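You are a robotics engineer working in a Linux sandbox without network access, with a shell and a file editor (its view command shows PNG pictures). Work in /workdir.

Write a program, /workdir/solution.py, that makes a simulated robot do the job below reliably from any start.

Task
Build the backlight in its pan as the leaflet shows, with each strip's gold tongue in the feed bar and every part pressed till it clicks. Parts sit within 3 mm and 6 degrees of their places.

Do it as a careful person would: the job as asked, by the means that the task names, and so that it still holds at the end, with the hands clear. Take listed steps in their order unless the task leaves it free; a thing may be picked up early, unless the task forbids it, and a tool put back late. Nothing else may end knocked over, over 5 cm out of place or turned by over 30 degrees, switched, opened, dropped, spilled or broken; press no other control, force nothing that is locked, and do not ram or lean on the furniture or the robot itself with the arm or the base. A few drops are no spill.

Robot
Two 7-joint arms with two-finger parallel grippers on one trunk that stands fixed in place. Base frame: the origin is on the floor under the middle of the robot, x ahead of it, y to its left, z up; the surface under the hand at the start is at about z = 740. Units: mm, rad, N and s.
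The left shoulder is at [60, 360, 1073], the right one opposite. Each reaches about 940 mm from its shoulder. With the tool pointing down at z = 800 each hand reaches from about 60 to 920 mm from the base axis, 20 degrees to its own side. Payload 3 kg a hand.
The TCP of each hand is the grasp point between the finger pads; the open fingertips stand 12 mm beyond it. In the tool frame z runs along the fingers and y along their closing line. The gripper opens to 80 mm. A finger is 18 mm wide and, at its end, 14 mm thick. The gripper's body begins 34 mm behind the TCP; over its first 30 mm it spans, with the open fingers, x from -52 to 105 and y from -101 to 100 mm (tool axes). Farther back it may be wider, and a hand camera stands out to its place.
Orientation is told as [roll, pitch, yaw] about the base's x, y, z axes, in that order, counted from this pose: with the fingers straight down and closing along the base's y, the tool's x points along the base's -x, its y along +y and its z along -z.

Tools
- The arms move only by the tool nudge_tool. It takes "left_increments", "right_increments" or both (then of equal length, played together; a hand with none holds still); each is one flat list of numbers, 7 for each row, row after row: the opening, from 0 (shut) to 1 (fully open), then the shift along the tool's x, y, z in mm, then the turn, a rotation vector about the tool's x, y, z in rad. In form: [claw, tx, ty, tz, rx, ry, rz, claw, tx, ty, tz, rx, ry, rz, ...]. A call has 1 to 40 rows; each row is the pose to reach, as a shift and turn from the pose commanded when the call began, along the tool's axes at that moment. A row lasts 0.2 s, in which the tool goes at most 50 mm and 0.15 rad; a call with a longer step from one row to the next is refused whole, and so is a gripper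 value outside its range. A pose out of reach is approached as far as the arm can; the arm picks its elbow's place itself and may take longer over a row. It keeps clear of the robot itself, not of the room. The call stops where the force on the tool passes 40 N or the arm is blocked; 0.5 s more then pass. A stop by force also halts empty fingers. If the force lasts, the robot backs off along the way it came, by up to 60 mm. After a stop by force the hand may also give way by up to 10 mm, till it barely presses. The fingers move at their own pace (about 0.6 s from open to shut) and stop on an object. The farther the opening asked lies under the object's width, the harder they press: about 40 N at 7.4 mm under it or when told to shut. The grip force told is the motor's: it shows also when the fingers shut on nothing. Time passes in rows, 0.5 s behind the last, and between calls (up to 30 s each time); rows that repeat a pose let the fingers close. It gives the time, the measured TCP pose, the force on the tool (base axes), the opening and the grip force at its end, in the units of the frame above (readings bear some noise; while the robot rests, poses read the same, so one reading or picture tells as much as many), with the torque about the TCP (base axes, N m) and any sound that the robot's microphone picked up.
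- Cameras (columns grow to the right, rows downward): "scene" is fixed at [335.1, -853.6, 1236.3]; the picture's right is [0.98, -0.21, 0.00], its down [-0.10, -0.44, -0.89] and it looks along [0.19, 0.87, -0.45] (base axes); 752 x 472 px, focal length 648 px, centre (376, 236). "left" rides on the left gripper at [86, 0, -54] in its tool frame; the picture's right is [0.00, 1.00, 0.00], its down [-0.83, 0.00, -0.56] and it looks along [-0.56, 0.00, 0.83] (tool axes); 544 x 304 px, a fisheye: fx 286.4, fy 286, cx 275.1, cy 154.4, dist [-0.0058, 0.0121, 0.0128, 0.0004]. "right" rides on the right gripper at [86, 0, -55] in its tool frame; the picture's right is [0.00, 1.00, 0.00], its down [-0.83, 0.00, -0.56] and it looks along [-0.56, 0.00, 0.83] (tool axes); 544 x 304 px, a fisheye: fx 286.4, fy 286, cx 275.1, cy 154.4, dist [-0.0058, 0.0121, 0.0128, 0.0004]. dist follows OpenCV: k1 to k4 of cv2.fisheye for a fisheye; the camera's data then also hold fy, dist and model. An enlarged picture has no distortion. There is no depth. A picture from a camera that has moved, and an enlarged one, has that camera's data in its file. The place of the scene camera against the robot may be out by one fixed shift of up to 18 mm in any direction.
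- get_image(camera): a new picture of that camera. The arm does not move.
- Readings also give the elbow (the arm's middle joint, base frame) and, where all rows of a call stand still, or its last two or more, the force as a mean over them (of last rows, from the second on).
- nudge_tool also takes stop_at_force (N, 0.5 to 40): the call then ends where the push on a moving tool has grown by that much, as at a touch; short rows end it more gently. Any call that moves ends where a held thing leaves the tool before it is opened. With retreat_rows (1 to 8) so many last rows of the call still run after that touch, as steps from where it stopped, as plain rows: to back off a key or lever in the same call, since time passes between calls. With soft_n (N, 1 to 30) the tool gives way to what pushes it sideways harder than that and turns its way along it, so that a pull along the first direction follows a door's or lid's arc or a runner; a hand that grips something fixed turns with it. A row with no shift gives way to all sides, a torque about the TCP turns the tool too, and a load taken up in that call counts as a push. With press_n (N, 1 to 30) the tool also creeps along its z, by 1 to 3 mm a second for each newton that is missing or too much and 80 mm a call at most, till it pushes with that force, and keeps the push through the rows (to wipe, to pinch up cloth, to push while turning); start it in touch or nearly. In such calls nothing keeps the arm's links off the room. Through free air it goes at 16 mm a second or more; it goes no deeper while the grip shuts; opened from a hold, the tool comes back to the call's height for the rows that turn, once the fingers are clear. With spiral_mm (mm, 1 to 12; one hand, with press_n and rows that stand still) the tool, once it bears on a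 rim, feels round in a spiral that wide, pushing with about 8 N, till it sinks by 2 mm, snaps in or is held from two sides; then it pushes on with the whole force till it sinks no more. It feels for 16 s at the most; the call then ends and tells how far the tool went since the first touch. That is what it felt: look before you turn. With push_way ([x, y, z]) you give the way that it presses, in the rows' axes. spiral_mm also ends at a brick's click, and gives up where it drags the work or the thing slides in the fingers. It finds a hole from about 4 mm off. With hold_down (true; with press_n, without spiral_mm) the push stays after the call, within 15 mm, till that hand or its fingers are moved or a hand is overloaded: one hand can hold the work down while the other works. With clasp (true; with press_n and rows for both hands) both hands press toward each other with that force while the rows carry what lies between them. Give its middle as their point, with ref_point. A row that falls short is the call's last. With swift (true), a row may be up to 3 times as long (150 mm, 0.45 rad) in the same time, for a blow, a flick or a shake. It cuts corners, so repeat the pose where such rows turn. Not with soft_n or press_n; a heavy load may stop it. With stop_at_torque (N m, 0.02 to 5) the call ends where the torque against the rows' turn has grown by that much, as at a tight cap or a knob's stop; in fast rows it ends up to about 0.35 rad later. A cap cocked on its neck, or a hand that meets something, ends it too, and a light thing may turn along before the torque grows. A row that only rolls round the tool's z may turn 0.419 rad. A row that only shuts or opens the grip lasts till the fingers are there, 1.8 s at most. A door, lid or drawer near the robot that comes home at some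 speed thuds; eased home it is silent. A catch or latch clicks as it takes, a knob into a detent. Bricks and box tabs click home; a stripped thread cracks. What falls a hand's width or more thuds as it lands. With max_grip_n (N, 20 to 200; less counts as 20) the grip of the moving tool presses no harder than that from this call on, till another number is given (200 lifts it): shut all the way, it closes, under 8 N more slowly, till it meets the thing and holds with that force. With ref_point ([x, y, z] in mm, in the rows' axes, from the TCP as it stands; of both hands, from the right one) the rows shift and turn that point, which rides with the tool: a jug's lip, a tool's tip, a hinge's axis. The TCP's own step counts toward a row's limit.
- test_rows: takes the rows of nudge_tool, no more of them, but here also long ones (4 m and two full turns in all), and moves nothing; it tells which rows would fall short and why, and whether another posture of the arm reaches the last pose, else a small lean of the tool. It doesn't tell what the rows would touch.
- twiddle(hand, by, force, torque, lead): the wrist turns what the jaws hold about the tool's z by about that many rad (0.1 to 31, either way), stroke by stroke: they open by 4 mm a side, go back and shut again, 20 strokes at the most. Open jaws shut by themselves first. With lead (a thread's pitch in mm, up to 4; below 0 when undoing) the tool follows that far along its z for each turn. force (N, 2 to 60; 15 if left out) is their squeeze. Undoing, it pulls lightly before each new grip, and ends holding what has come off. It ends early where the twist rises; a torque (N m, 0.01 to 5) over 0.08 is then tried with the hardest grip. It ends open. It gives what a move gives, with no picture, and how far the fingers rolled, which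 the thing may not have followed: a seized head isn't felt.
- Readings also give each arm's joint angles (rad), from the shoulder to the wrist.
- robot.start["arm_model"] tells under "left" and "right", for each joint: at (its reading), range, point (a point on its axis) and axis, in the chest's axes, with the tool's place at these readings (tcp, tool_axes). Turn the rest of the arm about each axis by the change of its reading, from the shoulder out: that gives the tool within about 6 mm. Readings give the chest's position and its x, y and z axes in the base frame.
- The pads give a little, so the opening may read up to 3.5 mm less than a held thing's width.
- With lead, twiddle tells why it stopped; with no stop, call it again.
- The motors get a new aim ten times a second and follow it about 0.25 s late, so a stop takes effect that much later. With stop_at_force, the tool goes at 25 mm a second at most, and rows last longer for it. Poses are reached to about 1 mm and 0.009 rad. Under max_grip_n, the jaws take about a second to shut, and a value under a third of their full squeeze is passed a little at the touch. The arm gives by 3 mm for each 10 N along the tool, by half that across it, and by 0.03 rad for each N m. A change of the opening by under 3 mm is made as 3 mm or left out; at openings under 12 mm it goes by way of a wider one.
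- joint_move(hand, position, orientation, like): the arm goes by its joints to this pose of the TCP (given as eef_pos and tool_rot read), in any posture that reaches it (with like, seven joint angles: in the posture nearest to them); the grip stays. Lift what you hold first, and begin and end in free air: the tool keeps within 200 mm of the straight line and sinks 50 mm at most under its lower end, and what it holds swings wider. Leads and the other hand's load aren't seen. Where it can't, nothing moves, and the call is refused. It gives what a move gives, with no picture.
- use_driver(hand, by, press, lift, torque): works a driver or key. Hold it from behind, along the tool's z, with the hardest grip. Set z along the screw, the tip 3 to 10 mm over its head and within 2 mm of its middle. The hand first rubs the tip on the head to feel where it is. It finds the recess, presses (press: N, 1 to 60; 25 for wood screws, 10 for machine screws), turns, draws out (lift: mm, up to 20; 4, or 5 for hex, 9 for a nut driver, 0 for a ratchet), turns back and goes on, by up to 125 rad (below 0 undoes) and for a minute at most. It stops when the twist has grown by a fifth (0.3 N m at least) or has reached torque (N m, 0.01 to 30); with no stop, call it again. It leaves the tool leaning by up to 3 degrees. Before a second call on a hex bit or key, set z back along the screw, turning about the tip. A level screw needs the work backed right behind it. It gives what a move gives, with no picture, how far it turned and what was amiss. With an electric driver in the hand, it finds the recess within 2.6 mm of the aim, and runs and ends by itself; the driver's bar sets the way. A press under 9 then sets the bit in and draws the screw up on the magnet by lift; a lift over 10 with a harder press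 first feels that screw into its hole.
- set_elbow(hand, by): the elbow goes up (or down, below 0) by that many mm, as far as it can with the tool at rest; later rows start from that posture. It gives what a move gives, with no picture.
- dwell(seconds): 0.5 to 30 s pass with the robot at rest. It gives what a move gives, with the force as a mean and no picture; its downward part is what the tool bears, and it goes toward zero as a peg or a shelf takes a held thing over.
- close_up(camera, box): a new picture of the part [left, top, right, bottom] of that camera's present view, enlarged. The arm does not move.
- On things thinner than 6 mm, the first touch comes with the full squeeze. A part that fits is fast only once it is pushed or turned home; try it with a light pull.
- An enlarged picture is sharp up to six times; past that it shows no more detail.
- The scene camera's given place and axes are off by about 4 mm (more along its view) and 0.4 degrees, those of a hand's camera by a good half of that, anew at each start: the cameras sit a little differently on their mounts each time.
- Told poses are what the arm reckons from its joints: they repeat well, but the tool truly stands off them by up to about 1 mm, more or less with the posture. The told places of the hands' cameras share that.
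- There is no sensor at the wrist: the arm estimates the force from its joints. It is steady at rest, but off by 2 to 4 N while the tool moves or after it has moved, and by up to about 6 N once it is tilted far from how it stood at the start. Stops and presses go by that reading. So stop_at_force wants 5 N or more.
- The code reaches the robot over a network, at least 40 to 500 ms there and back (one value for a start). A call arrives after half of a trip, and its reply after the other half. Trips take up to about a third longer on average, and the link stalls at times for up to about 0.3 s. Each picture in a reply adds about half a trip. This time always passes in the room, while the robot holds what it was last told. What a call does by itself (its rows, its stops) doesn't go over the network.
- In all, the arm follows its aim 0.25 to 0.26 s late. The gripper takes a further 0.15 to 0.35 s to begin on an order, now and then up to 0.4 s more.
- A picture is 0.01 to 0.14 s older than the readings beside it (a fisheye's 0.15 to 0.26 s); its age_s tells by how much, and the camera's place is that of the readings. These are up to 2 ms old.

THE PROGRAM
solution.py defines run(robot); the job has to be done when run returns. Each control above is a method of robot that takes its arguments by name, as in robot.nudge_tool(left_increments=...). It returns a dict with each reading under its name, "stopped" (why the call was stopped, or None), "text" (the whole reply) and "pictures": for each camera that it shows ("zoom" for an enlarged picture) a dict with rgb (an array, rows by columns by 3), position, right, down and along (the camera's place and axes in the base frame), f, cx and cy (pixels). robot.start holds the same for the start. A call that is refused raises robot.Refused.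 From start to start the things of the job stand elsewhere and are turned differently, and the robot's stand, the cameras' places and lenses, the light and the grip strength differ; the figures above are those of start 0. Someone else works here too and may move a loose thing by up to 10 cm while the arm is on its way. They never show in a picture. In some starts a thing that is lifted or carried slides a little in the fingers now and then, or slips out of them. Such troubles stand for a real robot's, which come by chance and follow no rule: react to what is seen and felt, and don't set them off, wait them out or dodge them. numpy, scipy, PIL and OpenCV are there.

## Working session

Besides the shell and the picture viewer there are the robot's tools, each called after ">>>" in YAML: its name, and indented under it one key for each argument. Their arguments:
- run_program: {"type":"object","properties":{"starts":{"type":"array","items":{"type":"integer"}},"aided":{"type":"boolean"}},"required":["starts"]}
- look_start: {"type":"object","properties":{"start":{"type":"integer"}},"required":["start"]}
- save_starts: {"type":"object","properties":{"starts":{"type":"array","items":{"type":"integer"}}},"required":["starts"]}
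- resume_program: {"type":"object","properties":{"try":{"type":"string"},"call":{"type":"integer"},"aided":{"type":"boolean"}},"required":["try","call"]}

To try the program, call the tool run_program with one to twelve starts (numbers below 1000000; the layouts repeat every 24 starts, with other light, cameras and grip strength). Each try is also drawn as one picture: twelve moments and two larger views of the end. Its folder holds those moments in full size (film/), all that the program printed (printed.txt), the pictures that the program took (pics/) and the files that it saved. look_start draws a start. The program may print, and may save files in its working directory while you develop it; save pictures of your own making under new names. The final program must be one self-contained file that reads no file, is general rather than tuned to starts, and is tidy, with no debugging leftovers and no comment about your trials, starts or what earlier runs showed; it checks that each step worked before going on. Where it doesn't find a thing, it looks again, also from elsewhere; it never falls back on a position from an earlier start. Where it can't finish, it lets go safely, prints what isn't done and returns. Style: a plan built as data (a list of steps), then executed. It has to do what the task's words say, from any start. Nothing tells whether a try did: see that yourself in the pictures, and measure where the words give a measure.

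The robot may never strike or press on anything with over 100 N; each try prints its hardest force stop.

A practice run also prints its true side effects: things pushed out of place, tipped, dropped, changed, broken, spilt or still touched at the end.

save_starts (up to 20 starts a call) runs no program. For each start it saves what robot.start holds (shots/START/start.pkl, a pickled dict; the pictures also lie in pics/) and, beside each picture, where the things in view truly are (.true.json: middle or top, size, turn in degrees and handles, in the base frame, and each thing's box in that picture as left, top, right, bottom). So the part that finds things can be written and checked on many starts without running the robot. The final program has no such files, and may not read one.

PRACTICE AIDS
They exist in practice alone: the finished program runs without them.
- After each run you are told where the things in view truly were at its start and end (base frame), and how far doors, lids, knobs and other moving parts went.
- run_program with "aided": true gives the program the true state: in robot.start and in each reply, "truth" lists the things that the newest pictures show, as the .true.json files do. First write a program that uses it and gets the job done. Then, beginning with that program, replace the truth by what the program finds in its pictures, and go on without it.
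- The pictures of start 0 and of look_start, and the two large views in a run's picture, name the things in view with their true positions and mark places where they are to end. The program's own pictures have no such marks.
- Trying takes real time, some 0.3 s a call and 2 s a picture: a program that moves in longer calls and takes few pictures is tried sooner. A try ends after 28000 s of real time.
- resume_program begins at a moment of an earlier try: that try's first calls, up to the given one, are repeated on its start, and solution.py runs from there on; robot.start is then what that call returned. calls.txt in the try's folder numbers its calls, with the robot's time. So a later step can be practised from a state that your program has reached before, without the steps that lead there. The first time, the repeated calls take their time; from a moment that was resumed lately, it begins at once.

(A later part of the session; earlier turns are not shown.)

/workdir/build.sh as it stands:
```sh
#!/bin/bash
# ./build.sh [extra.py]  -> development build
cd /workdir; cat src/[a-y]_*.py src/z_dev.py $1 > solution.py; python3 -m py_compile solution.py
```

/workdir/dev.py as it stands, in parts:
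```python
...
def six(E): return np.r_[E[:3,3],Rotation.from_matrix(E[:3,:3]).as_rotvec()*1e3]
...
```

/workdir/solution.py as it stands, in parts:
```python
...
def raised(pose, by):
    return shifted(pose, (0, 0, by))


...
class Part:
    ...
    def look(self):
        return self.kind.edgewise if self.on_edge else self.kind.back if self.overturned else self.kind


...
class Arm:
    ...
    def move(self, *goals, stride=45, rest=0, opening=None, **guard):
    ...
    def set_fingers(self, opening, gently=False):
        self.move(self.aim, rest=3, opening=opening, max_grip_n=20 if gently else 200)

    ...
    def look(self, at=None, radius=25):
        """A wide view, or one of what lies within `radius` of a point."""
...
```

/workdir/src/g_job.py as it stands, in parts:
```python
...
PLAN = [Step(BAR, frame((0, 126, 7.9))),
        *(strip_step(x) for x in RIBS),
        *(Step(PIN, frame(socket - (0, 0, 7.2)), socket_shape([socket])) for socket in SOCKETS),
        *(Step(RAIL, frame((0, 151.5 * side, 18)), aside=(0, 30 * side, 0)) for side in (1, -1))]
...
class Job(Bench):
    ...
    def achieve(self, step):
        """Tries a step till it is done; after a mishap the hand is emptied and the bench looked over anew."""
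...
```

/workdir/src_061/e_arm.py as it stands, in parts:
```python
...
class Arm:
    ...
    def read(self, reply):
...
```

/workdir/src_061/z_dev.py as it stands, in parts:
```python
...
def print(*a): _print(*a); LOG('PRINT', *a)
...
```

```bash
cd /workdir && sed -n 40,85p runs/064_start369/calls.txt | cut -c1-260; cat mkres.py; cat src/z_dev.py; cat ed.py; cat dev.py
```

```text
40 83.8 s close_up
41 86.7 s nudge_tool
42 86.9 s close_up
43 104.7 s nudge_tool
44 104.9 s test_rows
45 110.2 s nudge_tool
46 110.4 s close_up
47 111.8 s nudge_tool
48 113.2 s nudge_tool
49 115.7 s nudge_tool
50 117.0 s nudge_tool
51 118.3 s nudge_tool
52 119.6 s nudge_tool
53 121.0 s nudge_tool
54 123.1 s nudge_tool
55 125.0 s nudge_tool
56 126.9 s nudge_tool
57 131.5 s nudge_tool
58 131.7 s close_up
59 133.2 s nudge_tool
60 134.5 s nudge_tool
61 137.2 s nudge_tool
62 138.7 s nudge_tool
63 140.4 s nudge_tool
64 141.9 s nudge_tool
65 143.8 s nudge_tool
66 145.6 s nudge_tool
67 149.6 s nudge_tool
68 150.6 s nudge_tool
69 151.5 s nudge_tool
70 154.8 s nudge_tool
71 155.0 s close_up
72 157.8 s nudge_tool
73 158.1 s close_up
74 160.7 s nudge_tool
75 160.9 s close_up
76 163.3 s nudge_tool
77 163.5 s close_up
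78 166.3 s nudge_tool
79 166.6 s close_up
80 170.4 s nudge_tool
81 174.3 s nudge_tool
82 174.8 s close_up
83 177.6 s nudge_tool
84 177.8 s close_up
85 180.5 s nudge_tool
"""mkres.py run view experiment.py : builds solution.py for resume_program; the experiment defines main(job)."""
from dev import *
import sys,os
run,i=sys.argv[1],int(sys.argv[2]); D={}
for k in range(1,i+1):
    d=pickle.load(open(f'{rd(run)}/v{k:03d}.pkl','rb')); D[d['side']]=(d['mount'].tolist(),d['gain'].tolist()); pan=d['pan']
s=pickle.load(open('shots/0/start.pkl','rb'))
model={h:{'point':[list(map(float,s['arm_model'][h]['point'][0]))]} for h in D}
open('x_res.py','w').write(f'''
def _run(robot):
    robot.start = dict(robot.start, arm_model={model}, pictures={{h: robot.get_image(camera=h)['pictures'][h] for h in ('left', 'right')}})
    robot.start.update({{k: v for k, v in robot.dwell(seconds=0.5).items() if k != 'pictures'}})
    job = Job(robot, PLAN); job.pan = np.array({pan.tolist()}); job.uncalibrated = []
    for arm in job.arms:
        arm.mount, arm.gain = map(np.array, {D}[arm.side]); arm.opening = min(arm.width, 80)
        arm.parked_joints = np.array([-0.1, -0.8, -0.2, 2.8, -0.2, 1.1, -0.2]) * ((1,) * 7 if arm.sign < 0 else (-1, 1, -1, 1, -1, 1, -1))
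    job.active = min(job.arms, key=lambda a: a.pose[2, 3] - norm((a.pose - a.parking)[:3, 3]))
    main(job)
'''+open(sys.argv[3]).read())
os.system('./build.sh x_res.py')

# ---- development only
import pickle, time
np.set_printoptions(precision=2, suppress=True, linewidth=200)
_log = open('log.txt', 'w')
def LOG(*a): _print(f'[v{_n[0]} c{_c[0]}]', *[np.round(x, 2) if isinstance(x, (float, np.floating, np.ndarray, list)) else x for x in a], file=_log, flush=True)
def DEBUG(*a): pass
def six(E): return np.r_[E[:3, 3], turn_of(E) * 1e3]
_look = Arm.look; _n = [0]
def look(self, *a, **k):
    v = _look(self, *a, **k); _n[0] += 1
    pickle.dump(dict(png=cv2.imencode('.png', np.rint(v.rgb / self.gain).astype(np.uint8))[1], f=v.f, cx=v.centre[0] + .5, cy=v.centre[1] + .5, hand=v.hand_pose, mount=self.mount, opening=v.opening, gain=self.gain, side=self.side, pan=B[0].pan), open(f'v{_n[0]:03d}.pkl', 'wb'))
    return v
Arm.look = look
B = []
_init = Bench.__init__
def init(self, *a): _init(self, *a); B.append(self)
Bench.__init__ = init
_print = print
def print(*a): _print(*a); LOG('PRINT', *a)
_c = [0]; _last = [None]
class Counting:
    def __init__(s, r): s._r = r; s.start = r.start; s.Refused = r.Refused
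    def __getattr__(s, k):
        def call(**kw):
            _c[0] += 1
            r = getattr(s._r, k)(**kw)
            _last[0] = r
            if r.get('heard') and k != 'nudge_tool': LOG('HEARD in', k, r['heard'])
            if r.get('heard') and r['heard'] != 'snap' or r.get('stopped') and 'stop_at_force' not in kw: LOG('EVENT', k, r.get('heard'), r.get('stopped'))
            if k == 'test_rows' and 'every row' not in r['text']: LOG('   ', r['text'][:200])
            return r
        return call
_run = run
def run(robot):
    t = time.time(); _run(Counting(robot)); _print('seated', len(B[0].seated), 'real', round(time.time() - t), 'cpu', round(time.process_time()))
_install = Job.install
def install(self, step): LOG(str(step)); _install(self, step)
Job.install = install
def sub(f,a,b,n=1):
    s=open(f).read(); assert s.count(a)>=1,(f,a); open(f,'w').write(s.replace(a,b) if n==0 else s.replace(a,b,n))
def between(f,a,b,new):
    s=open(f).read(); i=s.index(a); j=s.index(b,i) if b else len(s); open(f,'w').write(s[:i]+new+s[j:])
G,M,V,D,A,B,J,Z=('src/'+n+'.py' for n in 'a_geom b_models c_view d_find e_arm f_bench g_job z_dev'.split())
import glob,pickle,time
exec(''.join(open(f).read() for f in sorted(glob.glob('/workdir/src/[a-y]_*.py'))))
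from vis import load,sheet
np.set_printoptions(precision=2,suppress=True,linewidth=200)
def told(p): T=np.eye(4); T[:3]=np.column_stack([p['right'],p['down'],p['along'],p['position']]); return T
def readpose(r,h): return frame(r[h+'_eef_pos'],*r[h+'_tool_rot'][::-1])
def tmount(s,h):
    d=pickle.load(open(f'/workdir/shots/{s}/start.pkl','rb')); return inv(readpose(d,h))@told(d['pictures'][h])
def mkview(p,h,tm,mount=None): return View(p,readpose(p['read'],h),tm if mount is None else mount,p['read'][h+'_gripper_width'],1)
def draw(view,items,k=1,crop=False):
    im=cv2.resize(np.clip(255*(view.rgb/255)**.8,0,255).astype(np.uint8),None,fx=k,fy=k,interpolation=cv2.INTER_CUBIC); U=[]
    for pose,shape in items:
        T=inv(view.camera)@pose; e=Edges(view,T,shape,.6); ok=(e.weight>.3)&(abs(e.misses(T))<3)
        for u,o in zip(view.pixels(apply(T,e.points)),ok):
            u=(u+.5)*k-.5; U.append(u); cv2.circle(im,tuple(np.rint(u).astype(int)),1 if k>1 else 0,(0,255,255) if o else (255,0,0),-1)
    if crop and U:
        a=np.maximum(np.min(U,0)-25,0).astype(int); b=(np.max(U,0)+25).astype(int); im=im[a[1]:b[1],a[0]:b[0]]
    return im[::-1,::-1].copy()

NOM=np.array([[0,0.827,0.5622,-85.62],[1,0,0,0],[0,0.5622,-0.827,54.16],[0,0,0,1]])
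def six(E): return np.r_[E[:3,3],Rotation.from_matrix(E[:3,:3]).as_rotvec()*1e3]
def LOG(*a): print(*[np.round(x, 2) if isinstance(x, (float, np.floating, np.ndarray, list)) else x for x in a])
SHOW=[0]
def DEBUG(name,pan,found):
    if SHOW[0]: print(name,(lambda t:' '.join(t.split()).replace('[ ','['))(' | '.join(f"{(inv(pan)@p)[:3,3].round().astype(int)} {np.degrees(angles(p)).round().astype(int)} {s:.2f}" for p,s in sorted(found,key=lambda r:-r[1])[:SHOW[0]])))
def rd(n): return glob.glob(f'/workdir/runs/{n}*' if '_' not in n else f'/workdir/runs/{n.replace("_","_start")}')[0]
def lv(run,i):
    d=pickle.load(open(f'{rd(run)}/v{i:03d}.pkl','rb')); d['rgb']=cv2.imdecode(d['png'],1)
    v=View(d,d['hand'],d['mount'],d['opening'],d['gain']); v.pan=d['pan']; v.side=d['side']; return v
def show(run,ids,cols=4,size=450):
    ims=[]
    for i in ids:
        im=draw(lv(run,i),[]); cv2.putText(im,str(i),(5,25),0,.8,(255,255,0),2); ims.append(im)
    sheet(ims,cols,'/workdir/pics/a.png',size)
```

```bash
cd /workdir && ls runs/064_start360/pics/*.png | cat -n | sed -n 20,40p; ls runs/064_start369/pics/*.png | cat -n | sed -n 20,40p; sed -n 70,80p runs/064_start360/calls.txt; ls runs/064_start360; python - <<'P'
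import glob,cv2,numpy as np
rows=[]
for s,ids in (('360',(23,24,28)),('369',(23,24,28))):
    F=sorted(glob.glob(f'runs/064_start{s}/pics/*.png'))
    rows.append(np.hstack([cv2.resize(cv2.imread(F[i])[::-1,::-1],(650,550)) for i in ids]))
cv2.imwrite('pics/a.png',np.vstack(rows))
P
```

```text
    20	runs/064_start360/pics/048_zoom.png
    21	runs/064_start360/pics/051_zoom.png
    22	runs/064_start360/pics/053_zoom.png
    23	runs/064_start360/pics/057_zoom.png
    24	runs/064_start360/pics/075_zoom.png
    25	runs/064_start360/pics/089_zoom.png
    26	runs/064_start360/pics/103_zoom.png
    27	runs/064_start360/pics/106_zoom.png
    28	runs/064_start360/pics/108_zoom.png
    29	runs/064_start360/pics/110_zoom.png
    30	runs/064_start360/pics/112_zoom.png
    31	runs/064_start360/pics/116_zoom.png
    32	runs/064_start360/pics/118_zoom.png
    33	runs/064_start360/pics/121_zoom.png
    34	runs/064_start360/pics/123_zoom.png
    35	runs/064_start360/pics/125_zoom.png
    36	runs/064_start360/pics/129_zoom.png
    37	runs/064_start360/pics/154_zoom.png
    38	runs/064_start360/pics/165_zoom.png
    39	runs/064_start360/pics/186_zoom.png
    40	runs/064_start360/pics/188_zoom.png
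    20	runs/064_start369/pics/048_zoom.png
    21	runs/064_start369/pics/051_zoom.png
    22	runs/064_start369/pics/053_zoom.png
    23	runs/064_start369/pics/059_zoom.png
    24	runs/064_start369/pics/073_zoom.png
    25	runs/064_start369/pics/089_zoom.png
    26	runs/064_start369/pics/092_zoom.png
    27	runs/064_start369/pics/094_zoom.png
    28	runs/064_start369/pics/096_zoom.png
    29	runs/064_start369/pics/099_zoom.png
    30	runs/064_start369/pics/102_zoom.png
    31	runs/064_start369/pics/105_zoom.png
    32	runs/064_start369/pics/107_zoom.png
    33	runs/064_start369/pics/109_zoom.png
    34	runs/064_start369/pics/111_zoom.png
    35	runs/064_start369/pics/116_zoom.png
    36	runs/064_start369/pics/118_zoom.png
    37	runs/064_start369/pics/121_zoom.png
    38	runs/064_start369/pics/123_zoom.png
    39	runs/064_start369/pics/125_zoom.png
    40	runs/064_start369/pics/128_zoom.png
70 139.6 s nudge_tool
71 139.7 s close_up
72 142.5 s nudge_tool
73 143.9 s nudge_tool
74 145.8 s nudge_tool
75 147.2 s nudge_tool
76 149.0 s nudge_tool
77 150.7 s nudge_tool
78 151.9 s nudge_tool
79 156.2 s nudge_tool
80 157.0 s nudge_tool
calls.txt
film
film.png
pics
printed.txt
solution.py
```

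View /workdir/pics/a.png

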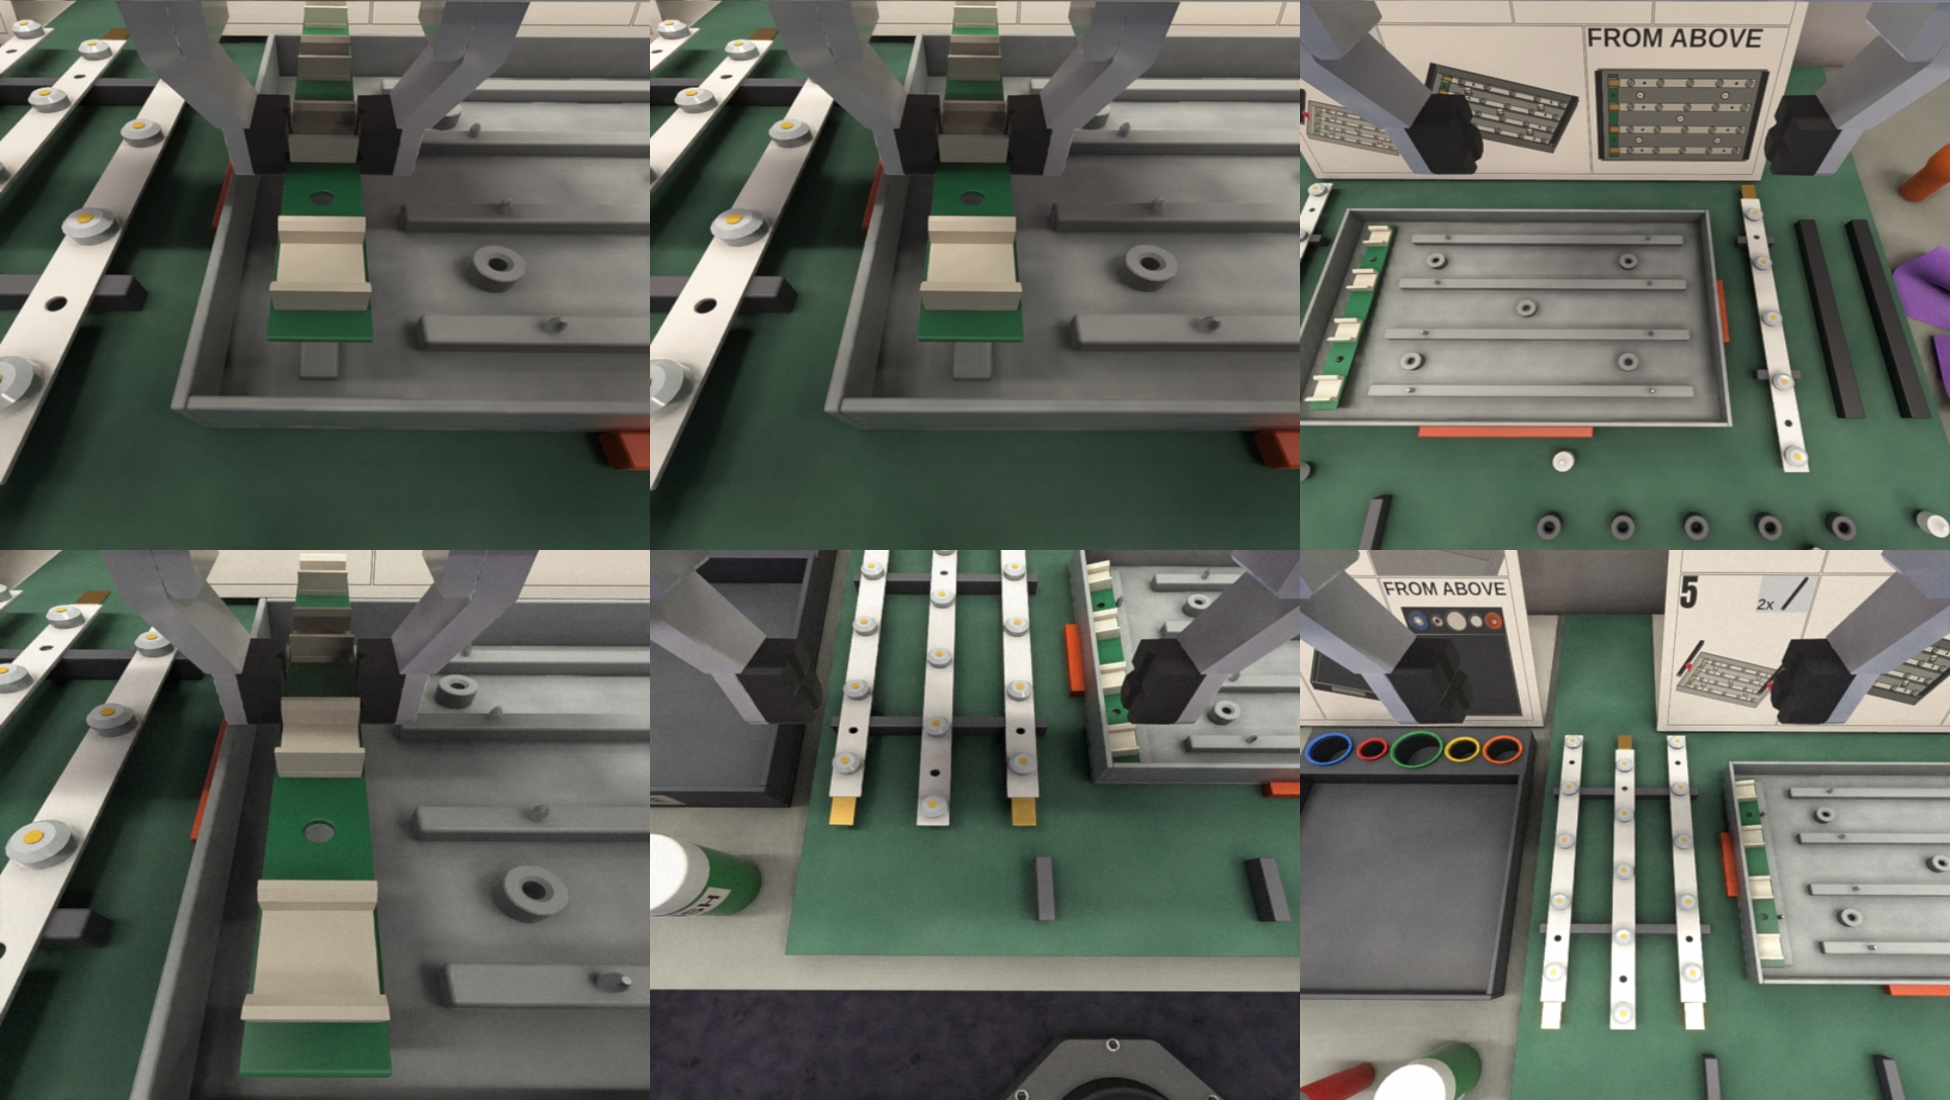

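```bash
cd /workdir && grep -n "LOG" src/[a-y]_*.py | cut -c1-220; cat > x_bar.py <<'P'

def _run(robot):
    job = Job(robot, PLAN)
    global ATTEMPTS
    ATTEMPTS = 1
    job.achieve(PLAN[0])
P
./build.sh x_bar.py; for r in runs/06[12]_*; do echo $r; sed -n '/feed bar at/,/light strip at (72/p' $r/log.txt | cut -c1-170| head -14; done | head -80
```

```text
src/d_find.py:96:    LOG("calibrated", x, share, (pan @ twist(x[6:]))[:3, 3])
src/d_find.py:238:    LOG("  pin", apply(inv(pan), (pose @ PIN_MIDDLE)[:3, 3]), pose[:3, 2], share)
src/e_arm.py:112:        LOG("  parked", self.side, self.joints)
src/e_arm.py:119:            LOG("  untangled", self.joints, six(inv(self.parking) @ self.pose))
src/f_bench.py:157:        LOG("  pan", six(inv(self.pan if about is None else about) @ pan @ inv(self.pan) @ (self.pan if about is None else about)), share)
src/f_bench.py:189:        LOG("survey", *[p.kind.name[-4:] + "(%.0f,%.0f,%.0f)" % tuple(apply(inv(self.pan), p.pose[:3, 3])) for p in self.loose])
src/g_job.py:189:            LOG("  option", cost, carry.arm.side, carry.grip[[0, 2], 3], *[np.r_[(inv(self.pan) @ p)[:3, 3], angles(p)[:2]] for p in (carry.pick, carry.put)])
src/g_job.py:223:        LOG("  pre", six(inv(part.pose) @ pose), share)
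src/g_job.py:237:        LOG("  at", six(inv(carry.pick) @ arm.pose))
src/g_job.py:249:            LOG("  joints", arm.side, arm.joints)
src/g_job.py:250:            LOG("  gripped", arm.width, six(inv(carry.pick) @ arm.pose))
src/g_job.py:281:        LOG("  hold", six(inv(arm.pose) @ found @ carry.grip), share)
src/g_job.py:300:        LOG("  threaded", six(inv(seat @ grip) @ arm.pose), _last[0][arm.side + '_ft_force'])
src/g_job.py:310:        LOG("  joints", arm.side, arm.joints)
src/g_job.py:317:            LOG("  down", height, six(inv(seat @ carry.grip) @ arm.pose), arm.heard_click)
src/g_job.py:368:            LOG("  press", force, height, six(inv(over) @ arm.pose)[:2], sum(a.heard_click for a in self.arms), _last[0][arm.side + '_ft_force'])
src/g_job.py:387:        LOG("  spots", *[np.r_[(inv(self.pan) @ s)[:2, 3], awkwardness(s)] for s in best])
src/g_job.py:411:            LOG("  holder", six(inv(holder) @ seen)[:3], share, np.arccos(carry.goal[2, 2]))
src/g_job.py:458:        LOG("  taken", taker.width, giver.width, six(inv(giver.pose @ inv(given.grip) @ grip) @ taker.pose), giver.joints, taker.joints, _last[0]['left_ft_force'])
runs/061_start335
[v19 c42] feed bar at (0, 126) of the pan
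[v19 c42]   option 6.23 right [0.  7.2] [-165.91  129.65   19.63    1.57    0.  ] [  0.  126.   15.1  -0.   -0. ]
[v20 c45]   pre [ 0.3  -0.03 -0.22  1.09 -2.44 -0.46] 0.96
[v20 c48]   at [-0.18 -0.35  0.53 -1.95  2.25 -0.66]
[v20 c49]   joints right [ 0.39  0.5   0.32  2.34 -0.46  0.35 -0.47]
[v20 c49]   gripped 17.2 [ 0.1  -0.25 -0.3   3.   -3.   -0.02]
[v20 c51]   joints right [ 0.52  0.65  0.06  1.89 -0.07  0.6   0.62]
[v21 c52]   hold [ 0.5  -0.08  0.32 -0.6  -2.45  0.71] 0.75
[v21 c52]   pan [-0.17 -0.15 -0.19  0.    0.    1.07] 0.79
[v21 c60]   down 4.32 [-0.09 -0.83  4.32  1.33  7.3   2.62] False
[v21 c65]   press 24 0.13 [0.15 0.35] 1 [-0.8 -0.4  2.4]
[v21 c66] light strip at (72, -2) of the pan
runs/061_start336
[v19 c42] feed bar at (0, 126) of the pan
[v19 c42]   option 7.37 right [-24.    7.2] [-165.54  105.52   19.35    1.57    0.  ] [-24.  126.   15.1  -0.   -0. ]
[v20 c45]   pre [ 0.07  0.96  0.05  0.46 -1.3   2.25] 0.98
[v20 c55]   at [-0.21  0.21 -0.11  0.84 -1.81  1.87]
[v20 c56]   joints right [ 0.5   0.58  0.22  2.16 -0.29  0.43 -0.62]
[v20 c56]   gripped 17.1 [-0.1   0.21 -0.5  -0.   -0.    0.  ]
[v20 c58]   joints right [ 0.67  0.77 -0.05  1.67  0.06  0.7   0.59]
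[v21 c59]   hold [ 0.33 -0.05  0.36 -0.51 -2.48 -1.77] 0.9
[v21 c59]   pan [-1.11 -0.07  0.17  0.    0.    2.64] 0.75
[v21 c63]   down 4.65 [-0.14 -0.26  4.65 -1.35  3.34  2.44] False
[v21 c70]   press 24 -0.32 [0.32 0.66] 1 [-1.1  1.5  2.6]
[v21 c71] light strip at (72, -2) of the pan
runs/061_start337
[v19 c42] feed bar at (0, 126) of the pan
[v19 c42]   option 6.2 right [0.  7.2] [-165.84  130.16   19.77    1.57   -0.  ] [  0.  126.   15.1   0.   -0. ]
[v20 c45]   pre [ 0.7  -0.62 -0.39  0.03  1.42 -0.13] 0.99
[v20 c52]   at [-0.23 -0.16 -0.64 -2.12  5.12  0.46]
[v20 c53]   joints right [ 0.54  0.48  0.19  2.35 -0.3   0.33 -0.58]
[v20 c53]   gripped 17.3 [ 0.   -0.16 -0.1   0.   -0.   -0.  ]
[v20 c55]   joints right [ 0.65  0.65 -0.06  1.89  0.07  0.61  0.54]
[v21 c56]   hold [ 0.34  0.01 -0.37 -1.   -2.51  0.59] 0.74
[v21 c56]   pan [ 0.72  0.56 -0.1   0.    0.   -2.62] 0.77
[v21 c62]   down 5.42 [-0.26  0.04  5.42 -0.89 -4.63  2.84] False
[v21 c67]   press 24 0.54 [0.02 0.43] 1 [-0.9 -1.5  4.2]
[v21 c68] light strip at (72, -2) of the pan
runs/061_start338
[v19 c42] feed bar at (0, 126) of the pan
[v19 c42]   option 6.2 right [0.  7.2] [-165.75  129.8    19.32    1.57    0.  ] [  0.  126.   15.1   0.   -0. ]
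[v20 c45]   pre [ 0.22  0.26  0.32  0.68 -1.39  1.41] 0.98
[v20 c50]   at [-0.61  0.34 -0.57  0.81 -3.77  1.96]
[v20 c51]   joints right [ 0.71  0.44  0.23  2.44 -0.34  0.28 -0.33]
[v20 c51]   gripped 17.2 [ 0.2  -0.16  0.1   0.    0.   -0.  ]
[v20 c53]   joints right [ 0.78  0.55 -0.03  2.09  0.03  0.49  0.73]
[v21 c54]   hold [ 0.29 -0.06 -0.28  1.24 -1.58  1.02] 0.88
[v21 c54]   pan [-0.06 -0.18  0.21  0.    0.   -0.1 ] 0.8
[v21 c64]   down 4.84 [ 0.32 -0.33  4.84 -0.57  1.19  0.89] False
[v21 c69]   press 24 0.46 [0.51 0.33] 1 [-1.4 -0.6  2.3]
[v21 c70] light strip at (72, -2) of the pan
runs/061_start339
[v19 c42] feed bar at (0, 126) of the pan
[v19 c43]   parked right [ 0.14 -0.88 -0.52  2.8  -0.43  1.19 -0.04]
[v19 c43]   option 6.49 left [0.  7.2] [-166.01  129.83   19.13   -1.57   -0.  ] [ -0.  126.   15.1   0.   -0. ]
[v20 c46]   pre [-0.05  0.34  0.23  0.28 -1.36 -0.22] 0.96
[v20 c52]   at [ 0.47  0.31  0.04 -1.82  1.32  0.05]
[v20 c53]   joints left [ 0.93  0.26 -0.09  2.84  0.54  0.06 -1.27]
[v20 c53]   gripped 17.1 [ 0.    0.01 -0.1  -1.   -5.   -0.01]
[v20 c55]   joints left [ 1.17  0.46 -0.6   2.41  0.66  0.42  0.01]
[v21 c56]   hold [ 0.05  0.05  0.5   0.3   7.55 -0.68] 0.82
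[v21 c56]   pan [-0.54 -0.25  0.05  0.    0.    1.42] 0.66
[v21 c66]   down 4.91 [-0.19 -0.25  4.91  0.15  3.22  3.98] False
[v21 c71]   press 24 0.15 [ 0.2 -0.2] 1 [-2.9  1.5  2.6]
[v21 c72] light strip at (72, -2) of the pan
runs/061_start340
[v19 c42] feed bar at (0, 126) of the pan
[v19 c43]   parked right [-0.06 -0.82 -0.32  2.81 -0.26  1.14 -0.18]
[v19 c43]   option 6.5 left [0.  7.2] [-165.85  129.65   19.78   -1.57   -0.  ] [  0.  126.   15.1  -0.   -0. ]
[v20 c46]   pre [ 0.31  0.02 -0.34  0.55 -0.57  0.75] 0.95
[v20 c48]   at [ 0.58 -0.03 -0.13  0.26 -0.98 -0.24]
[v20 c49]   joints left [ 0.86  0.44 -0.29  2.47  0.45  0.28 -1.41]
[v20 c49]   gripped 17.3 [-0.1   0.07  0.1  -0.   -0.   -0.  ]
[v20 c51]   joints left [ 0.97  0.76 -0.61  1.91  0.66  0.69 -0.05]
[v21 c52]   hold [ 0.28  0.05  0.05 -0.75  0.57 -0.05] 0.84
[v21 c52]   pan [ 0.06 -0.01  0.3   0.    0.    2.15] 0.65
[v21 c61]   down 4.79 [ 0.65  0.1   4.79  1.99 -0.45  1.44] False
[v21 c66]   press 24 -0.19 [-0.26  0.45] 1 [-0.9  0.6  1.1]
[v21 c67] light strip at (72, -2) of the pan
```

>>> run_program:
  starts: [360,369]

```text
start 360: the program ran to its end; ended at 143 s after 70 calls; force stops 0; side effects: none; picture: runs/065_start360/film.png
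truly, at the start (base frame, mm): green feed bar middle [469.0, 40.0, 769.0], turned 0.0 degrees; short light strip middle [639.0, 104.0, 768.0], turned 0.0 degrees; short light strip middle [639.0, 150.0, 768.0], turned -180.0 degrees; short light strip middle [639.0, 196.0, 768.0], turned 0.0 degrees; short light strip middle [639.0, -284.0, 768.0], turned -180.0 degrees; white support pin middle [450.0, -289.0, 760.0], turned -145.0 degrees; white support pin middle [503.0, 43.0, 763.0], turned 81.0 degrees; white support pin middle [443.0, -80.0, 763.0], turned 1.0 degrees; white support pin middle [512.0, -132.0, 763.0], turned 133.0 degrees; white support pin middle [472.0, -364.0, 763.0], turned -75.0 degrees; black end rail middle [637.0, -332.0, 758.0], turned -90.0 degrees; black end rail middle [637.0, -378.0, 758.0], turned -90.0 degrees; green polish jar middle [472.0, 262.0, 769.0], turned -90.0 degrees; red screen brush middle [468.0, 322.0, 785.0], turned -90.0 degrees; backlight pan middle [635.0, -90.0, 765.0], turned -90.0 degrees; blue screen spray middle [472.0, -440.0, 795.0], turned -90.0 degrees
truly, at the end (base frame, mm): green feed bar middle [635.0, 37.0, 765.0], turned -90.0 degrees; short light strip middle [639.0, 104.0, 768.0], turned 0.0 degrees; short light strip middle [639.0, 150.0, 768.0], turned -180.0 degrees; short light strip middle [639.0, 196.0, 768.0], turned 0.0 degrees; short light strip middle [639.0, -284.0, 768.0], turned -180.0 degrees; white support pin middle [450.0, -289.0, 760.0], turned -145.0 degrees; white support pin middle [503.0, 43.0, 763.0], turned 81.0 degrees; white support pin middle [443.0, -80.0, 763.0], turned 1.0 degrees; white support pin middle [512.0, -132.0, 763.0], turned 133.0 degrees;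 white support pin middle [472.0, -364.0, 763.0], turned -75.0 degrees; black end rail middle [637.0, -332.0, 758.0], turned -90.0 degrees; black end rail middle [637.0, -378.0, 758.0], turned -90.0 degrees; backlight pan middle [635.0, -89.0, 765.0], turned -90.0 degrees; green job board middle [707.0, -90.0, 752.0], turned -90.0 degrees; backlight leaflet middle [882.0, -90.0, 885.0], turned -90.0 degrees; green polish jar middle [472.0, 262.0, 769.0], turned -90.0 degrees
seated 1 real 162 cpu 18

start 369: the program ran to its end; ended at 147 s after 65 calls; force stops 0; side effects: none; picture: runs/065_start369/film.png
truly, at the start (base frame, mm): green feed bar middle [519.0, 190.0, 769.0], turned 0.0 degrees; short light strip middle [689.0, 254.0, 768.0], turned 0.0 degrees; short light strip middle [689.0, 300.0, 768.0], turned 180.0 degrees; short light strip middle [689.0, 346.0, 768.0], turned 0.0 degrees; short light strip middle [689.0, -134.0, 768.0], turned 180.0 degrees; white support pin middle [554.0, -37.0, 763.0], turned 97.0 degrees; white support pin middle [546.0, -83.0, 763.0], turned -39.0 degrees; white support pin middle [488.0, 25.0, 763.0], turned -128.0 degrees; white support pin middle [536.0, -188.0, 763.0], turned 76.0 degrees; white support pin middle [565.0, -221.0, 763.0], turned -11.0 degrees; black end rail middle [685.0, -172.0, 758.0], turned 83.0 degrees; black end rail middle [696.0, -228.0, 758.0], turned -94.0 degrees; green polish jar middle [522.0, 412.0, 769.0], turned -90.0 degrees; red screen brush middle [518.0, 472.0, 785.0], turned -90.0 degrees; blue screen spray middle [522.0, -290.0, 795.0], turned -90.0 degrees; yellow swab tube middle [518.0, -348.0, 780.0], turned -90.0 degrees
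truly, at the end (base frame, mm): green feed bar middle [685.0, 187.0, 765.0], turned 90.0 degrees; short light strip middle [689.0, 254.0, 768.0], turned 0.0 degrees; short light strip middle [689.0, 300.0, 768.0], turned 180.0 degrees; short light strip middle [689.0, 346.0, 768.0], turned 0.0 degrees; short light strip middle [689.0, -134.0, 768.0], turned 180.0 degrees; white support pin middle [554.0, -37.0, 763.0], turned 97.0 degrees; white support pin middle [546.0, -83.0, 763.0], turned -39.0 degrees; white support pin middle [488.0, 25.0, 763.0], turned -128.0 degrees; white support pin middle [536.0, -188.0, 763.0], turned 76.0 degrees; white support pin middle [565.0, -221.0, 763.0], turned -11.0 degrees; black end rail middle [685.0, -172.0, 758.0], turned 83.0 degrees; black end rail middle [696.0, -228.0, 758.0], turned -94.0 degrees; backlight pan middle [685.0, 61.0, 765.0], turned -90.0 degrees; green job board middle [757.0, 60.0, 752.0], turned -90.0 degrees; backlight leaflet middle [932.0, 60.0, 885.0], turned -90.0 degrees; green polish jar middle [522.0, 412.0, 769.0], turned -90.0 degrees
seated 1 real 161 cpu 17
```

```bash
cd /workdir && cat runs/065_start360/log.txt runs/065_start369/log.txt | cut -c1-200; python - <<'P'
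import glob,re,numpy as np
R=[]
for f in sorted(glob.glob('runs/0[3-6]*/log.txt')):
    s=open(f).read()
    m=re.search(r'feed bar at(.*?)(light strip at|\Z)',s,re.S)
    if not m: continue
    d=re.findall(r'down (\S+) \[(.*?)\] (\w+)',m[1]); p=re.findall(r'press (\S+) (\S+)',m[1])
    if d: R.append((f[5:17],[float(x[0]) for x in d],np.array(d[-1][1].split(),float),d[-1][2],p))
print(len(R))
print(np.histogram([r[1][-1] for r in R],np.arange(3,6.3,.25)))
for r in R:
    if len(r[1])>1 or r[1][-1]>5.35 or r[3]=='True' or len(r[4])!=1: print(r[0],r[1],r[2].round(1),r[3],r[4])
P
python - <<'P'
import json
for s,n in (('360',(57,75,89)),('369',(59,73))):
  for k in n:
    print(s,k,open(f'/workdir/runs/064_start{s}/pics/{k:03d}_zoom.json').read().replace('\n','').replace('  ','')[:600])
P
```

```text
[v0 c1]   parked right [-0.1  -0.81 -0.29  2.81 -0.23  1.13 -0.21]
[v0 c2]   parked left [-0.08 -0.82 -0.32  2.81 -0.25  1.14 -0.19]
[v5 c12] calibrated [-0.07  0.31 -0.17  0.    0.   -0.   -0.12  0.08  0.61  0.    0.   -0.  ] 0.9 [635.18 -89.82 752.61]
[v5 c13]   parked right [-0.06 -0.82 -0.33  2.81 -0.26  1.14 -0.18]
[v9 c21] calibrated [ 0.48  0.33 -0.16 -0.   -0.    0.    1.44 -0.02 -0.46  0.    0.   -0.01] 0.93 [635.32 -89.63 752.15]
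[v14 c32]   parked left [ 0.16 -0.89 -0.52  2.79 -0.43  1.2  -0.03]
[v19 c42]   pan [ 0.31  0.03  0.    0.    0.   -2.66] 0.8
[v19 c42] survey rail(2,-242,0) rail(1,-288,0) trip(4,-194,13) trip(3,194,13) trip(3,240,13) trip(3,286,13)  bar(-166,130,12)  pin(-132,132,0)  pin(-123,-41,0)  pin(-165,-276,0)  pin(-186,-199,-7)  pi
[v19 c42] feed bar at (0, 126) of the pan
[v19 c42]   option 7.36 right [-24.    7.2] [-166.08  106.01   18.94    1.57   -0.  ] [-24.  126.   15.1   0.   -0. ]
[v20 c45]   pre [-0.39  0.46  0.68 -0.24 -2.29 -2.4 ] 0.94
[v20 c51]   at [ 0.81  0.76 -0.22 -0.44  4.81 -7.69]
[v20 c52]   joints right [ 0.54  0.57  0.19  2.16 -0.24  0.43 -0.65]
[v20 c52]   gripped 17.1 [-0.    0.77  0.2   0.    0.   -0.  ]
[v20 c54]   joints right [ 0.7   0.78 -0.08  1.66  0.1   0.71  0.56]
[v21 c55]   hold [ 0.15 -0.02  0.16  1.92  2.12 -6.5 ] 0.9
[v21 c55]   pan [-0.7  -0.03  0.43  0.    0.    0.82] 0.69
[v21 c63]   down 5.3 [ 0.4   0.22  5.3   0.35 -0.71  2.64] False
[v21 c69]   press 24 -0.27 [0.17 0.41] 1 [-0.8 -1.2  1.8]
[v0 c1]   parked right [-0.06 -0.81 -0.33  2.81 -0.26  1.13 -0.18]
[v0 c2]   parked left [-0.16 -0.8  -0.24  2.81 -0.18  1.12 -0.24]
[v5 c12] calibrated [-0.02  0.14 -0.13  0.   -0.   -0.    0.06 -0.13  0.3   0.    0.    0.  ] 0.73 [685.26  60.07 752.3 ]
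[v5 c13]   parked right [-0.   -0.84 -0.38  2.81 -0.31  1.15 -0.14]
[v9 c21] calibrated [-0.06  0.21  0.04  0.   -0.   -0.    0.49 -0.55 -0.05  0.    0.    0.  ] 0.9 [685.16  60.42 752.25]
[v14 c32]   parked left [ 0.08 -0.86 -0.46  2.8  -0.37  1.17 -0.09]
[v19 c42]   pan [ 0.16 -0.42  0.    0.    0.   -0.06] 0.74
[v19 c42] survey rail(-0,-232,0) rail(11,-288,0) trip(4,-194,13) trip(4,194,12) trip(4,240,12) trip(4,286,12)  bar(-166,130,12)  pin(-140,-144,0)  pin(-150,-249,0)  pin(-120,-282,0)  pin(-131,-97,0)  
[v19 c42] feed bar at (0, 126) of the pan
[v19 c43]   parked right [-0.01 -0.83 -0.37  2.81 -0.3   1.15 -0.15]
[v19 c43]   option 6.55 left [0.  7.2] [-165.89  130.29   19.39   -1.57   -0.  ] [ -0.  126.   15.1   0.   -0. ]
[v20 c46]   pre [ 0.06  0.29 -0.   -1.12 -1.05 -1.29] 0.96
[v20 c52]   at [-0.22 -0.1  -0.05  1.81  1.01  2.57]
[v20 c53]   joints left [ 0.68  0.47 -0.27  2.38  0.38  0.33 -1.5 ]
[v20 c53]   gripped 17.0 [-0.   -0.1   0.1   0.    0.06 -9.  ]
[v20 c55]   joints left [ 0.81  0.82 -0.59  1.77  0.63  0.75 -0.11]
[v21 c56]   hold [-0.12  0.07 -0.15  0.29 -1.17  6.56] 0.81
[v21 c56]   pan [-0.14  0.07 -0.07  0.    0.   -0.53] 0.78
[v21 c59]   down 4.72 [ 0.53  0.01  4.72  1.48 -0.19  3.55] False
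[v21 c64]   press 24 0.32 [0.04 0.52] 1 [-1.   0.4  2. ]
140
(array([ 0,  0,  7,  1,  9, 22, 25, 22, 20, 16, 12,  6,  0]), array([3.  , 3.25, 3.5 , 3.75, 4.  , 4.25, 4.5 , 4.75, 5.  , 5.25, 5.5 ,
       5.75, 6.  , 6.25]))
030_start169 [5.54] [ 0.8  0.5  5.5  6.3 -0.9  0.6] 0 [('24', '0.16')]
030_start183 [5.71] [-0.2  0.2  5.7  1.4 -3.8  0.1] 0 [('24', '0.32')]
031_start241 [7.87, 7.79, 7.82, 6.73, 6.6, 7.01, 5.49] [ 0.2 -0.8  5.5  0.9 -7.4 -2.5] 0 [('24', '0.14')]
031_start248 [7.35, 6.34, 5.02] [-1.  -0.7  5.   2.9 -1.2  0.5] 0 [('24', '0.2')]
034_start252 [5.64] [ 0.5  0.2  5.6  0.1 -3.4 -3.1] 0 [('24', '0.2')]
034_start257 [5.49] [ 0.4  0.4  5.5  1.1 -9.1  3.7] 0 [('24', '0.18')]
034_start259 [5.74] [ 0.3 -0.1  5.7  0.4  0.6  2.9] 0 [('24', '0.2')]
034_start261 [8.16, 5.79] [ 0.2 -1.1  5.8  3.7  2.8 -1.8] 0 [('24', '0.2')]
038_start270 [5.45] [-0.7 -0.1  5.4 -2.6 -7.5 -5.2] 0 [('24', '0.15')]
038_start272 [5.37] [ 0.1  0.6  5.4  2.8 -1.8 -2.1] 0 [('24', '0.2')]
039_start264 [5.45] [-0.  -0.   5.4  3.3 -1.   0.6] False [('24', '0.07')]
039_start269 [7.0, 7.4, 4.47] [-0.2  0.3  4.5 -1.5  4.7 -6.7] False [('24', '-0.02')]
039_start285 [6.12, 6.46, 6.16, 6.3, 5.84] [ 1.2 -0.1  5.8  2.7  7.8 -1. ] False [('24', '0.13')]
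041_start294 [8.95, 4.83] [  0.1  -0.1   4.8   3.2 -10.1  -0.5] False [('24', '-0.11')]
042_start16/ [5.58] [ 0.3  0.4  5.6  1.4 -5.4 -0.7] False [('24', '0.38')]
042_start17/ [5.6] [ 0.2 -0.2  5.6  2.8  3.2 -1.7] False [('24', '0.29')]
042_start8/l [5.99, 5.97, 5.58] [-0.9 -0.2  5.6  5.4 -4.1  3.9] False [('24', '0.02')]
044_start26/ [5.59] [-0.1  0.4  5.6 -2.2 -2.8 -1.9] False [('24', '0.13')]
044_start6/l [7.92, 6.07, 6.32, 5.25] [ 0.2 -0.6  5.3  4.2 -5.7 -3.5] False [('24', '-1.48'), ('30', '-1.48'), ('35', '-1.28')]
045_start305 [5.72] [ 0.2  0.1  5.7 -0.7  2.1 -2.7] False [('24', '0.27')]
045_start308 [5.43] [-0.1 -0.   5.4  0.3 -1.7 -4.9] False [('24', '0.15')]
047_start306 [5.46] [-0.2 -0.5  5.5  5.5 -1.   4.5] False [('24', '0.14')]
047_start308 [5.44] [-0.5  0.3  5.4  5.9 -3.3  5.5] False [('24', '0.32')]
047_start311 [5.5] [ 0.1 -0.2  5.5  4.9 -3.9 -1.6] False [('24', '0.17')]
053_start325 [5.61] [ 0.2 -0.4  5.6 -2.  -5.6  2.4] False [('24', '0.29')]
053_start328 [5.78] [ 0.3  0.1  5.8  2.5  4.4 -1.2] False [('24', '0.04')]
053_start331 [5.76] [-0.3 -0.   5.8  1.1  9.   1.2] False [('24', '0.07')]
061_start337 [5.42] [-0.3  0.   5.4 -0.9 -4.6  2.8] False [('24', '0.54')]
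061_start344 [5.87] [ 0.5  0.4  5.9  0.1  3.5 -2.7] False [('24', '0.52')]
062_start353 [5.62] [-0.   0.2  5.6  3.8 -2.2  4.3] False [('24', '0.17')]
062_start357 [5.79] [ 0.8 -0.4  5.8  7.8  3.7  2. ] False [('24', '0.06')]
360 57 {"position": [467.9, -69.2, 853.6], "right": [-1.0, -0.0068, 0.0028], "down": [-0.004, 0.8289, 0.5593], "along": [-0.0061, 0.5593, -0.829], "f": 320.0, "cx": 272.0, "cy": 276.1, "age_s": 0.244}
360 75 {"position": [524.0, 34.9, 851.1], "right": [-0.01, 1.0, -0.0003], "down": [0.8251, 0.0085, 0.5649], "along": [0.5649, 0.0055, -0.8251], "f": 320.0, "cx": 272.0, "cy": 276.1, "age_s": 0.242}
360 89 {"position": [524.2, 36.4, 850.4], "right": [-0.0003, 1.0, -0.0032], "down": [0.8242, 0.0021, 0.5664], "along": [0.5664, -0.0024, -0.8242], "f": 320.0, "cx": 272.0, "cy": 276.1, "age_s": 0.244}
369 59 {"position": [520.5, 275.8, 854.3], "right": [1.0, 0.0008, -0.0014], "down": [0.0014, -0.8286, 0.5599], "along": [-0.0007, -0.5599, -0.8286], "f": 320.0, "cx": 272.0, "cy": 276.1, "age_s": 0.208}
369 73 {"position": [601.3, 186.0, 852.7], "right": [-0.0023, 1.0, -0.0011], "down": [0.8301, 0.0026, 0.5576], "along": [0.5575, 0.0004, -0.8301], "f": 320.0, "cx": 272.0, "cy": 276.1, "age_s": 0.187}
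```

```bash
cd /workdir && cat > x_rel.py <<'P'

def tell(job, tag):
    arm = job.active
    arm.look()
    r = _last[0]
    _print(tag, arm.side, six(inv(job.pan) @ arm.pose).round(1), arm.width, r.get(arm.side + '_ft_force'), [str(t)[:200] for t in r.get('truth', []) if 'feed' in str(t)[:60]])
def main(job):
    arm = job.active
    _print(arm.robot.start[arm.side + '_ft_force'])
    tell(job, 'down')
    arm.set_fingers(21.2); tell(job, 'open')
    for k in range(3):
        arm.move(raised(arm.aim, 4), stride=8); tell(job, 'up')
P
python mkres.py 065_369 21 x_rel.py; sed -i 's/^def _run(robot):$/def _run(robot):\n    _print(robot.start.get("text"))/' solution.py
```

```text
(no output)
```

>>> resume_program:
  try: "064_start369"
  call: 61
  aided: true

```text
start 369: the program ran to its end; ended at 145 s after 12 calls; force stops 0; side effects: none; picture: runs/066_start369/film.png
truly, at the start (base frame, mm): green feed bar middle [519.0, 190.0, 769.0], turned 0.0 degrees; short light strip middle [689.0, 254.0, 768.0], turned 0.0 degrees; short light strip middle [689.0, 300.0, 768.0], turned 180.0 degrees; short light strip middle [689.0, 346.0, 768.0], turned 0.0 degrees; short light strip middle [689.0, -134.0, 768.0], turned 180.0 degrees; white support pin middle [554.0, -37.0, 763.0], turned 97.0 degrees; white support pin middle [546.0, -83.0, 763.0], turned -39.0 degrees; white support pin middle [488.0, 25.0, 763.0], turned -128.0 degrees; white support pin middle [536.0, -188.0, 763.0], turned 76.0 degrees; white support pin middle [565.0, -221.0, 763.0], turned -11.0 degrees; black end rail middle [685.0, -172.0, 758.0], turned 83.0 degrees; black end rail middle [696.0, -228.0, 758.0], turned -94.0 degrees; green polish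 jar middle [522.0, 412.0, 769.0], turned -90.0 degrees; red screen brush middle [518.0, 472.0, 785.0], turned -90.0 degrees; blue screen spray middle [522.0, -290.0, 795.0], turned -90.0 degrees; yellow swab tube middle [518.0, -348.0, 780.0], turned -90.0 degrees
truly, at the end (base frame, mm): green feed bar middle [685.0, 187.0, 766.0], turned 90.0 degrees; short light strip middle [689.0, 254.0, 768.0], turned 0.0 degrees; short light strip middle [689.0, 300.0, 768.0], turned 180.0 degrees; short light strip middle [689.0, 346.0, 768.0], turned 0.0 degrees; short light strip middle [689.0, -134.0, 768.0], turned 180.0 degrees; white support pin middle [554.0, -37.0, 763.0], turned 97.0 degrees; white support pin middle [546.0, -83.0, 763.0], turned -39.0 degrees; white support pin middle [488.0, 25.0, 763.0], turned -128.0 degrees; white support pin middle [536.0, -188.0, 763.0], turned 76.0 degrees; white support pin middle [565.0, -221.0, 763.0], turned -11.0 degrees; black end rail middle [685.0, -172.0, 758.0], turned 83.0 degrees; black end rail middle [696.0, -228.0, 758.0], turned -94.0 degrees; backlight pan middle [685.0, 61.0, 765.0], turned -90.0 degrees; green job board middle [757.0, 60.0, 752.0], turned -90.0 degrees; backlight leaflet middle [932.0, 60.0, 885.0], turned -90.0 degrees; green polish jar middle [522.0, 412.0, 769.0], turned -90.0 degrees
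t: 137.2
left_eef_pos: [685.2, 186.2, 778.4]
left_tool_rot: [0.002, 0.0, 0.003]
left_ft_force: [-0.2, 0.7, 0.9]
left_ft_torque: [-0.04, -0.01, 0.03]
left_gripper_width: 17.0
left_finger_force: 26.2
left_joint angles: [0.777, 0.841, -0.545, 1.765, 0.625, 0.716, -0.101]
left_elbow: [290.9, 192.1, 1231.0]
right_eef_pos: [342.1, -480.6, 1052.5]
right_tool_rot: [-0.002, 0.005, 0.005]
right_ft_force: [0.8, 1.8, 0.9]
right_ft_torque: [-0.16, 0.25, 0.0]
right_gripper_width: 80.0
right_finger_force: 0.1
right_joint angles: [0.002, -0.824, -0.38, 2.793, -0.307, 1.159, -0.141]
right_elbow: [-120.1, -390.8, 1343.9]
left joints allow a turn about the tool's z of: [4.363, -2.443]
chest position: [0.1, -0.1, 1072.9]
chest axes: [[1.0, 0.0, 0.0], [0.0, 1.0, 0.0], [0.0, 0.0, 1.0]]
[-0.2, 0.7, 0.9]
down left [  0.1 126.2  26.3   2.    0.    2. ] 17.0 None ["{'name': 'green feed bar', 'centre': [685.0, 186.0, 777.0], 'size': [18.0, 176.0, 10.0], 'yaw': 90.0, 'tilt': 1, 'foot_top_z': [772.0, 782.0]}"]
open left [  0.1 126.   26.3   2.    0.    2. ] 20.8 None ["{'name': 'green feed bar', 'centre': [685.0, 187.0, 766.0], 'size': [18.0, 176.0, 10.0], 'yaw': 90.0, 'tilt': 0, 'foot_top_z': [761.0, 771.0]}"]
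up left [  0.2 125.7  30.9   2.   -2.    2. ] 20.8 None ["{'name': 'green feed bar', 'centre': [685.0, 187.0, 766.0], 'size': [18.0, 176.0, 10.0], 'yaw': 90.0, 'tilt': 0, 'foot_top_z': [761.0, 771.0]}"]
up left [ -0.4 125.7  34.    2.    0.    2. ] 21.0 None ["{'name': 'green feed bar', 'centre': [685.0, 187.0, 766.0], 'size': [18.0, 176.0, 10.0], 'yaw': 90.0, 'tilt': 0, 'foot_top_z': [761.0, 771.0]}"]
up left [  0.2 126.6  38.5   2.   -2.    2. ] 21.0 None ["{'name': 'green feed bar', 'centre': [685.0, 187.0, 766.0], 'size': [18.0, 176.0, 10.0], 'yaw': 90.0, 'tilt': 0, 'foot_top_z': [761.0, 771.0]}"]
seated 0 real 22 cpu 1
```

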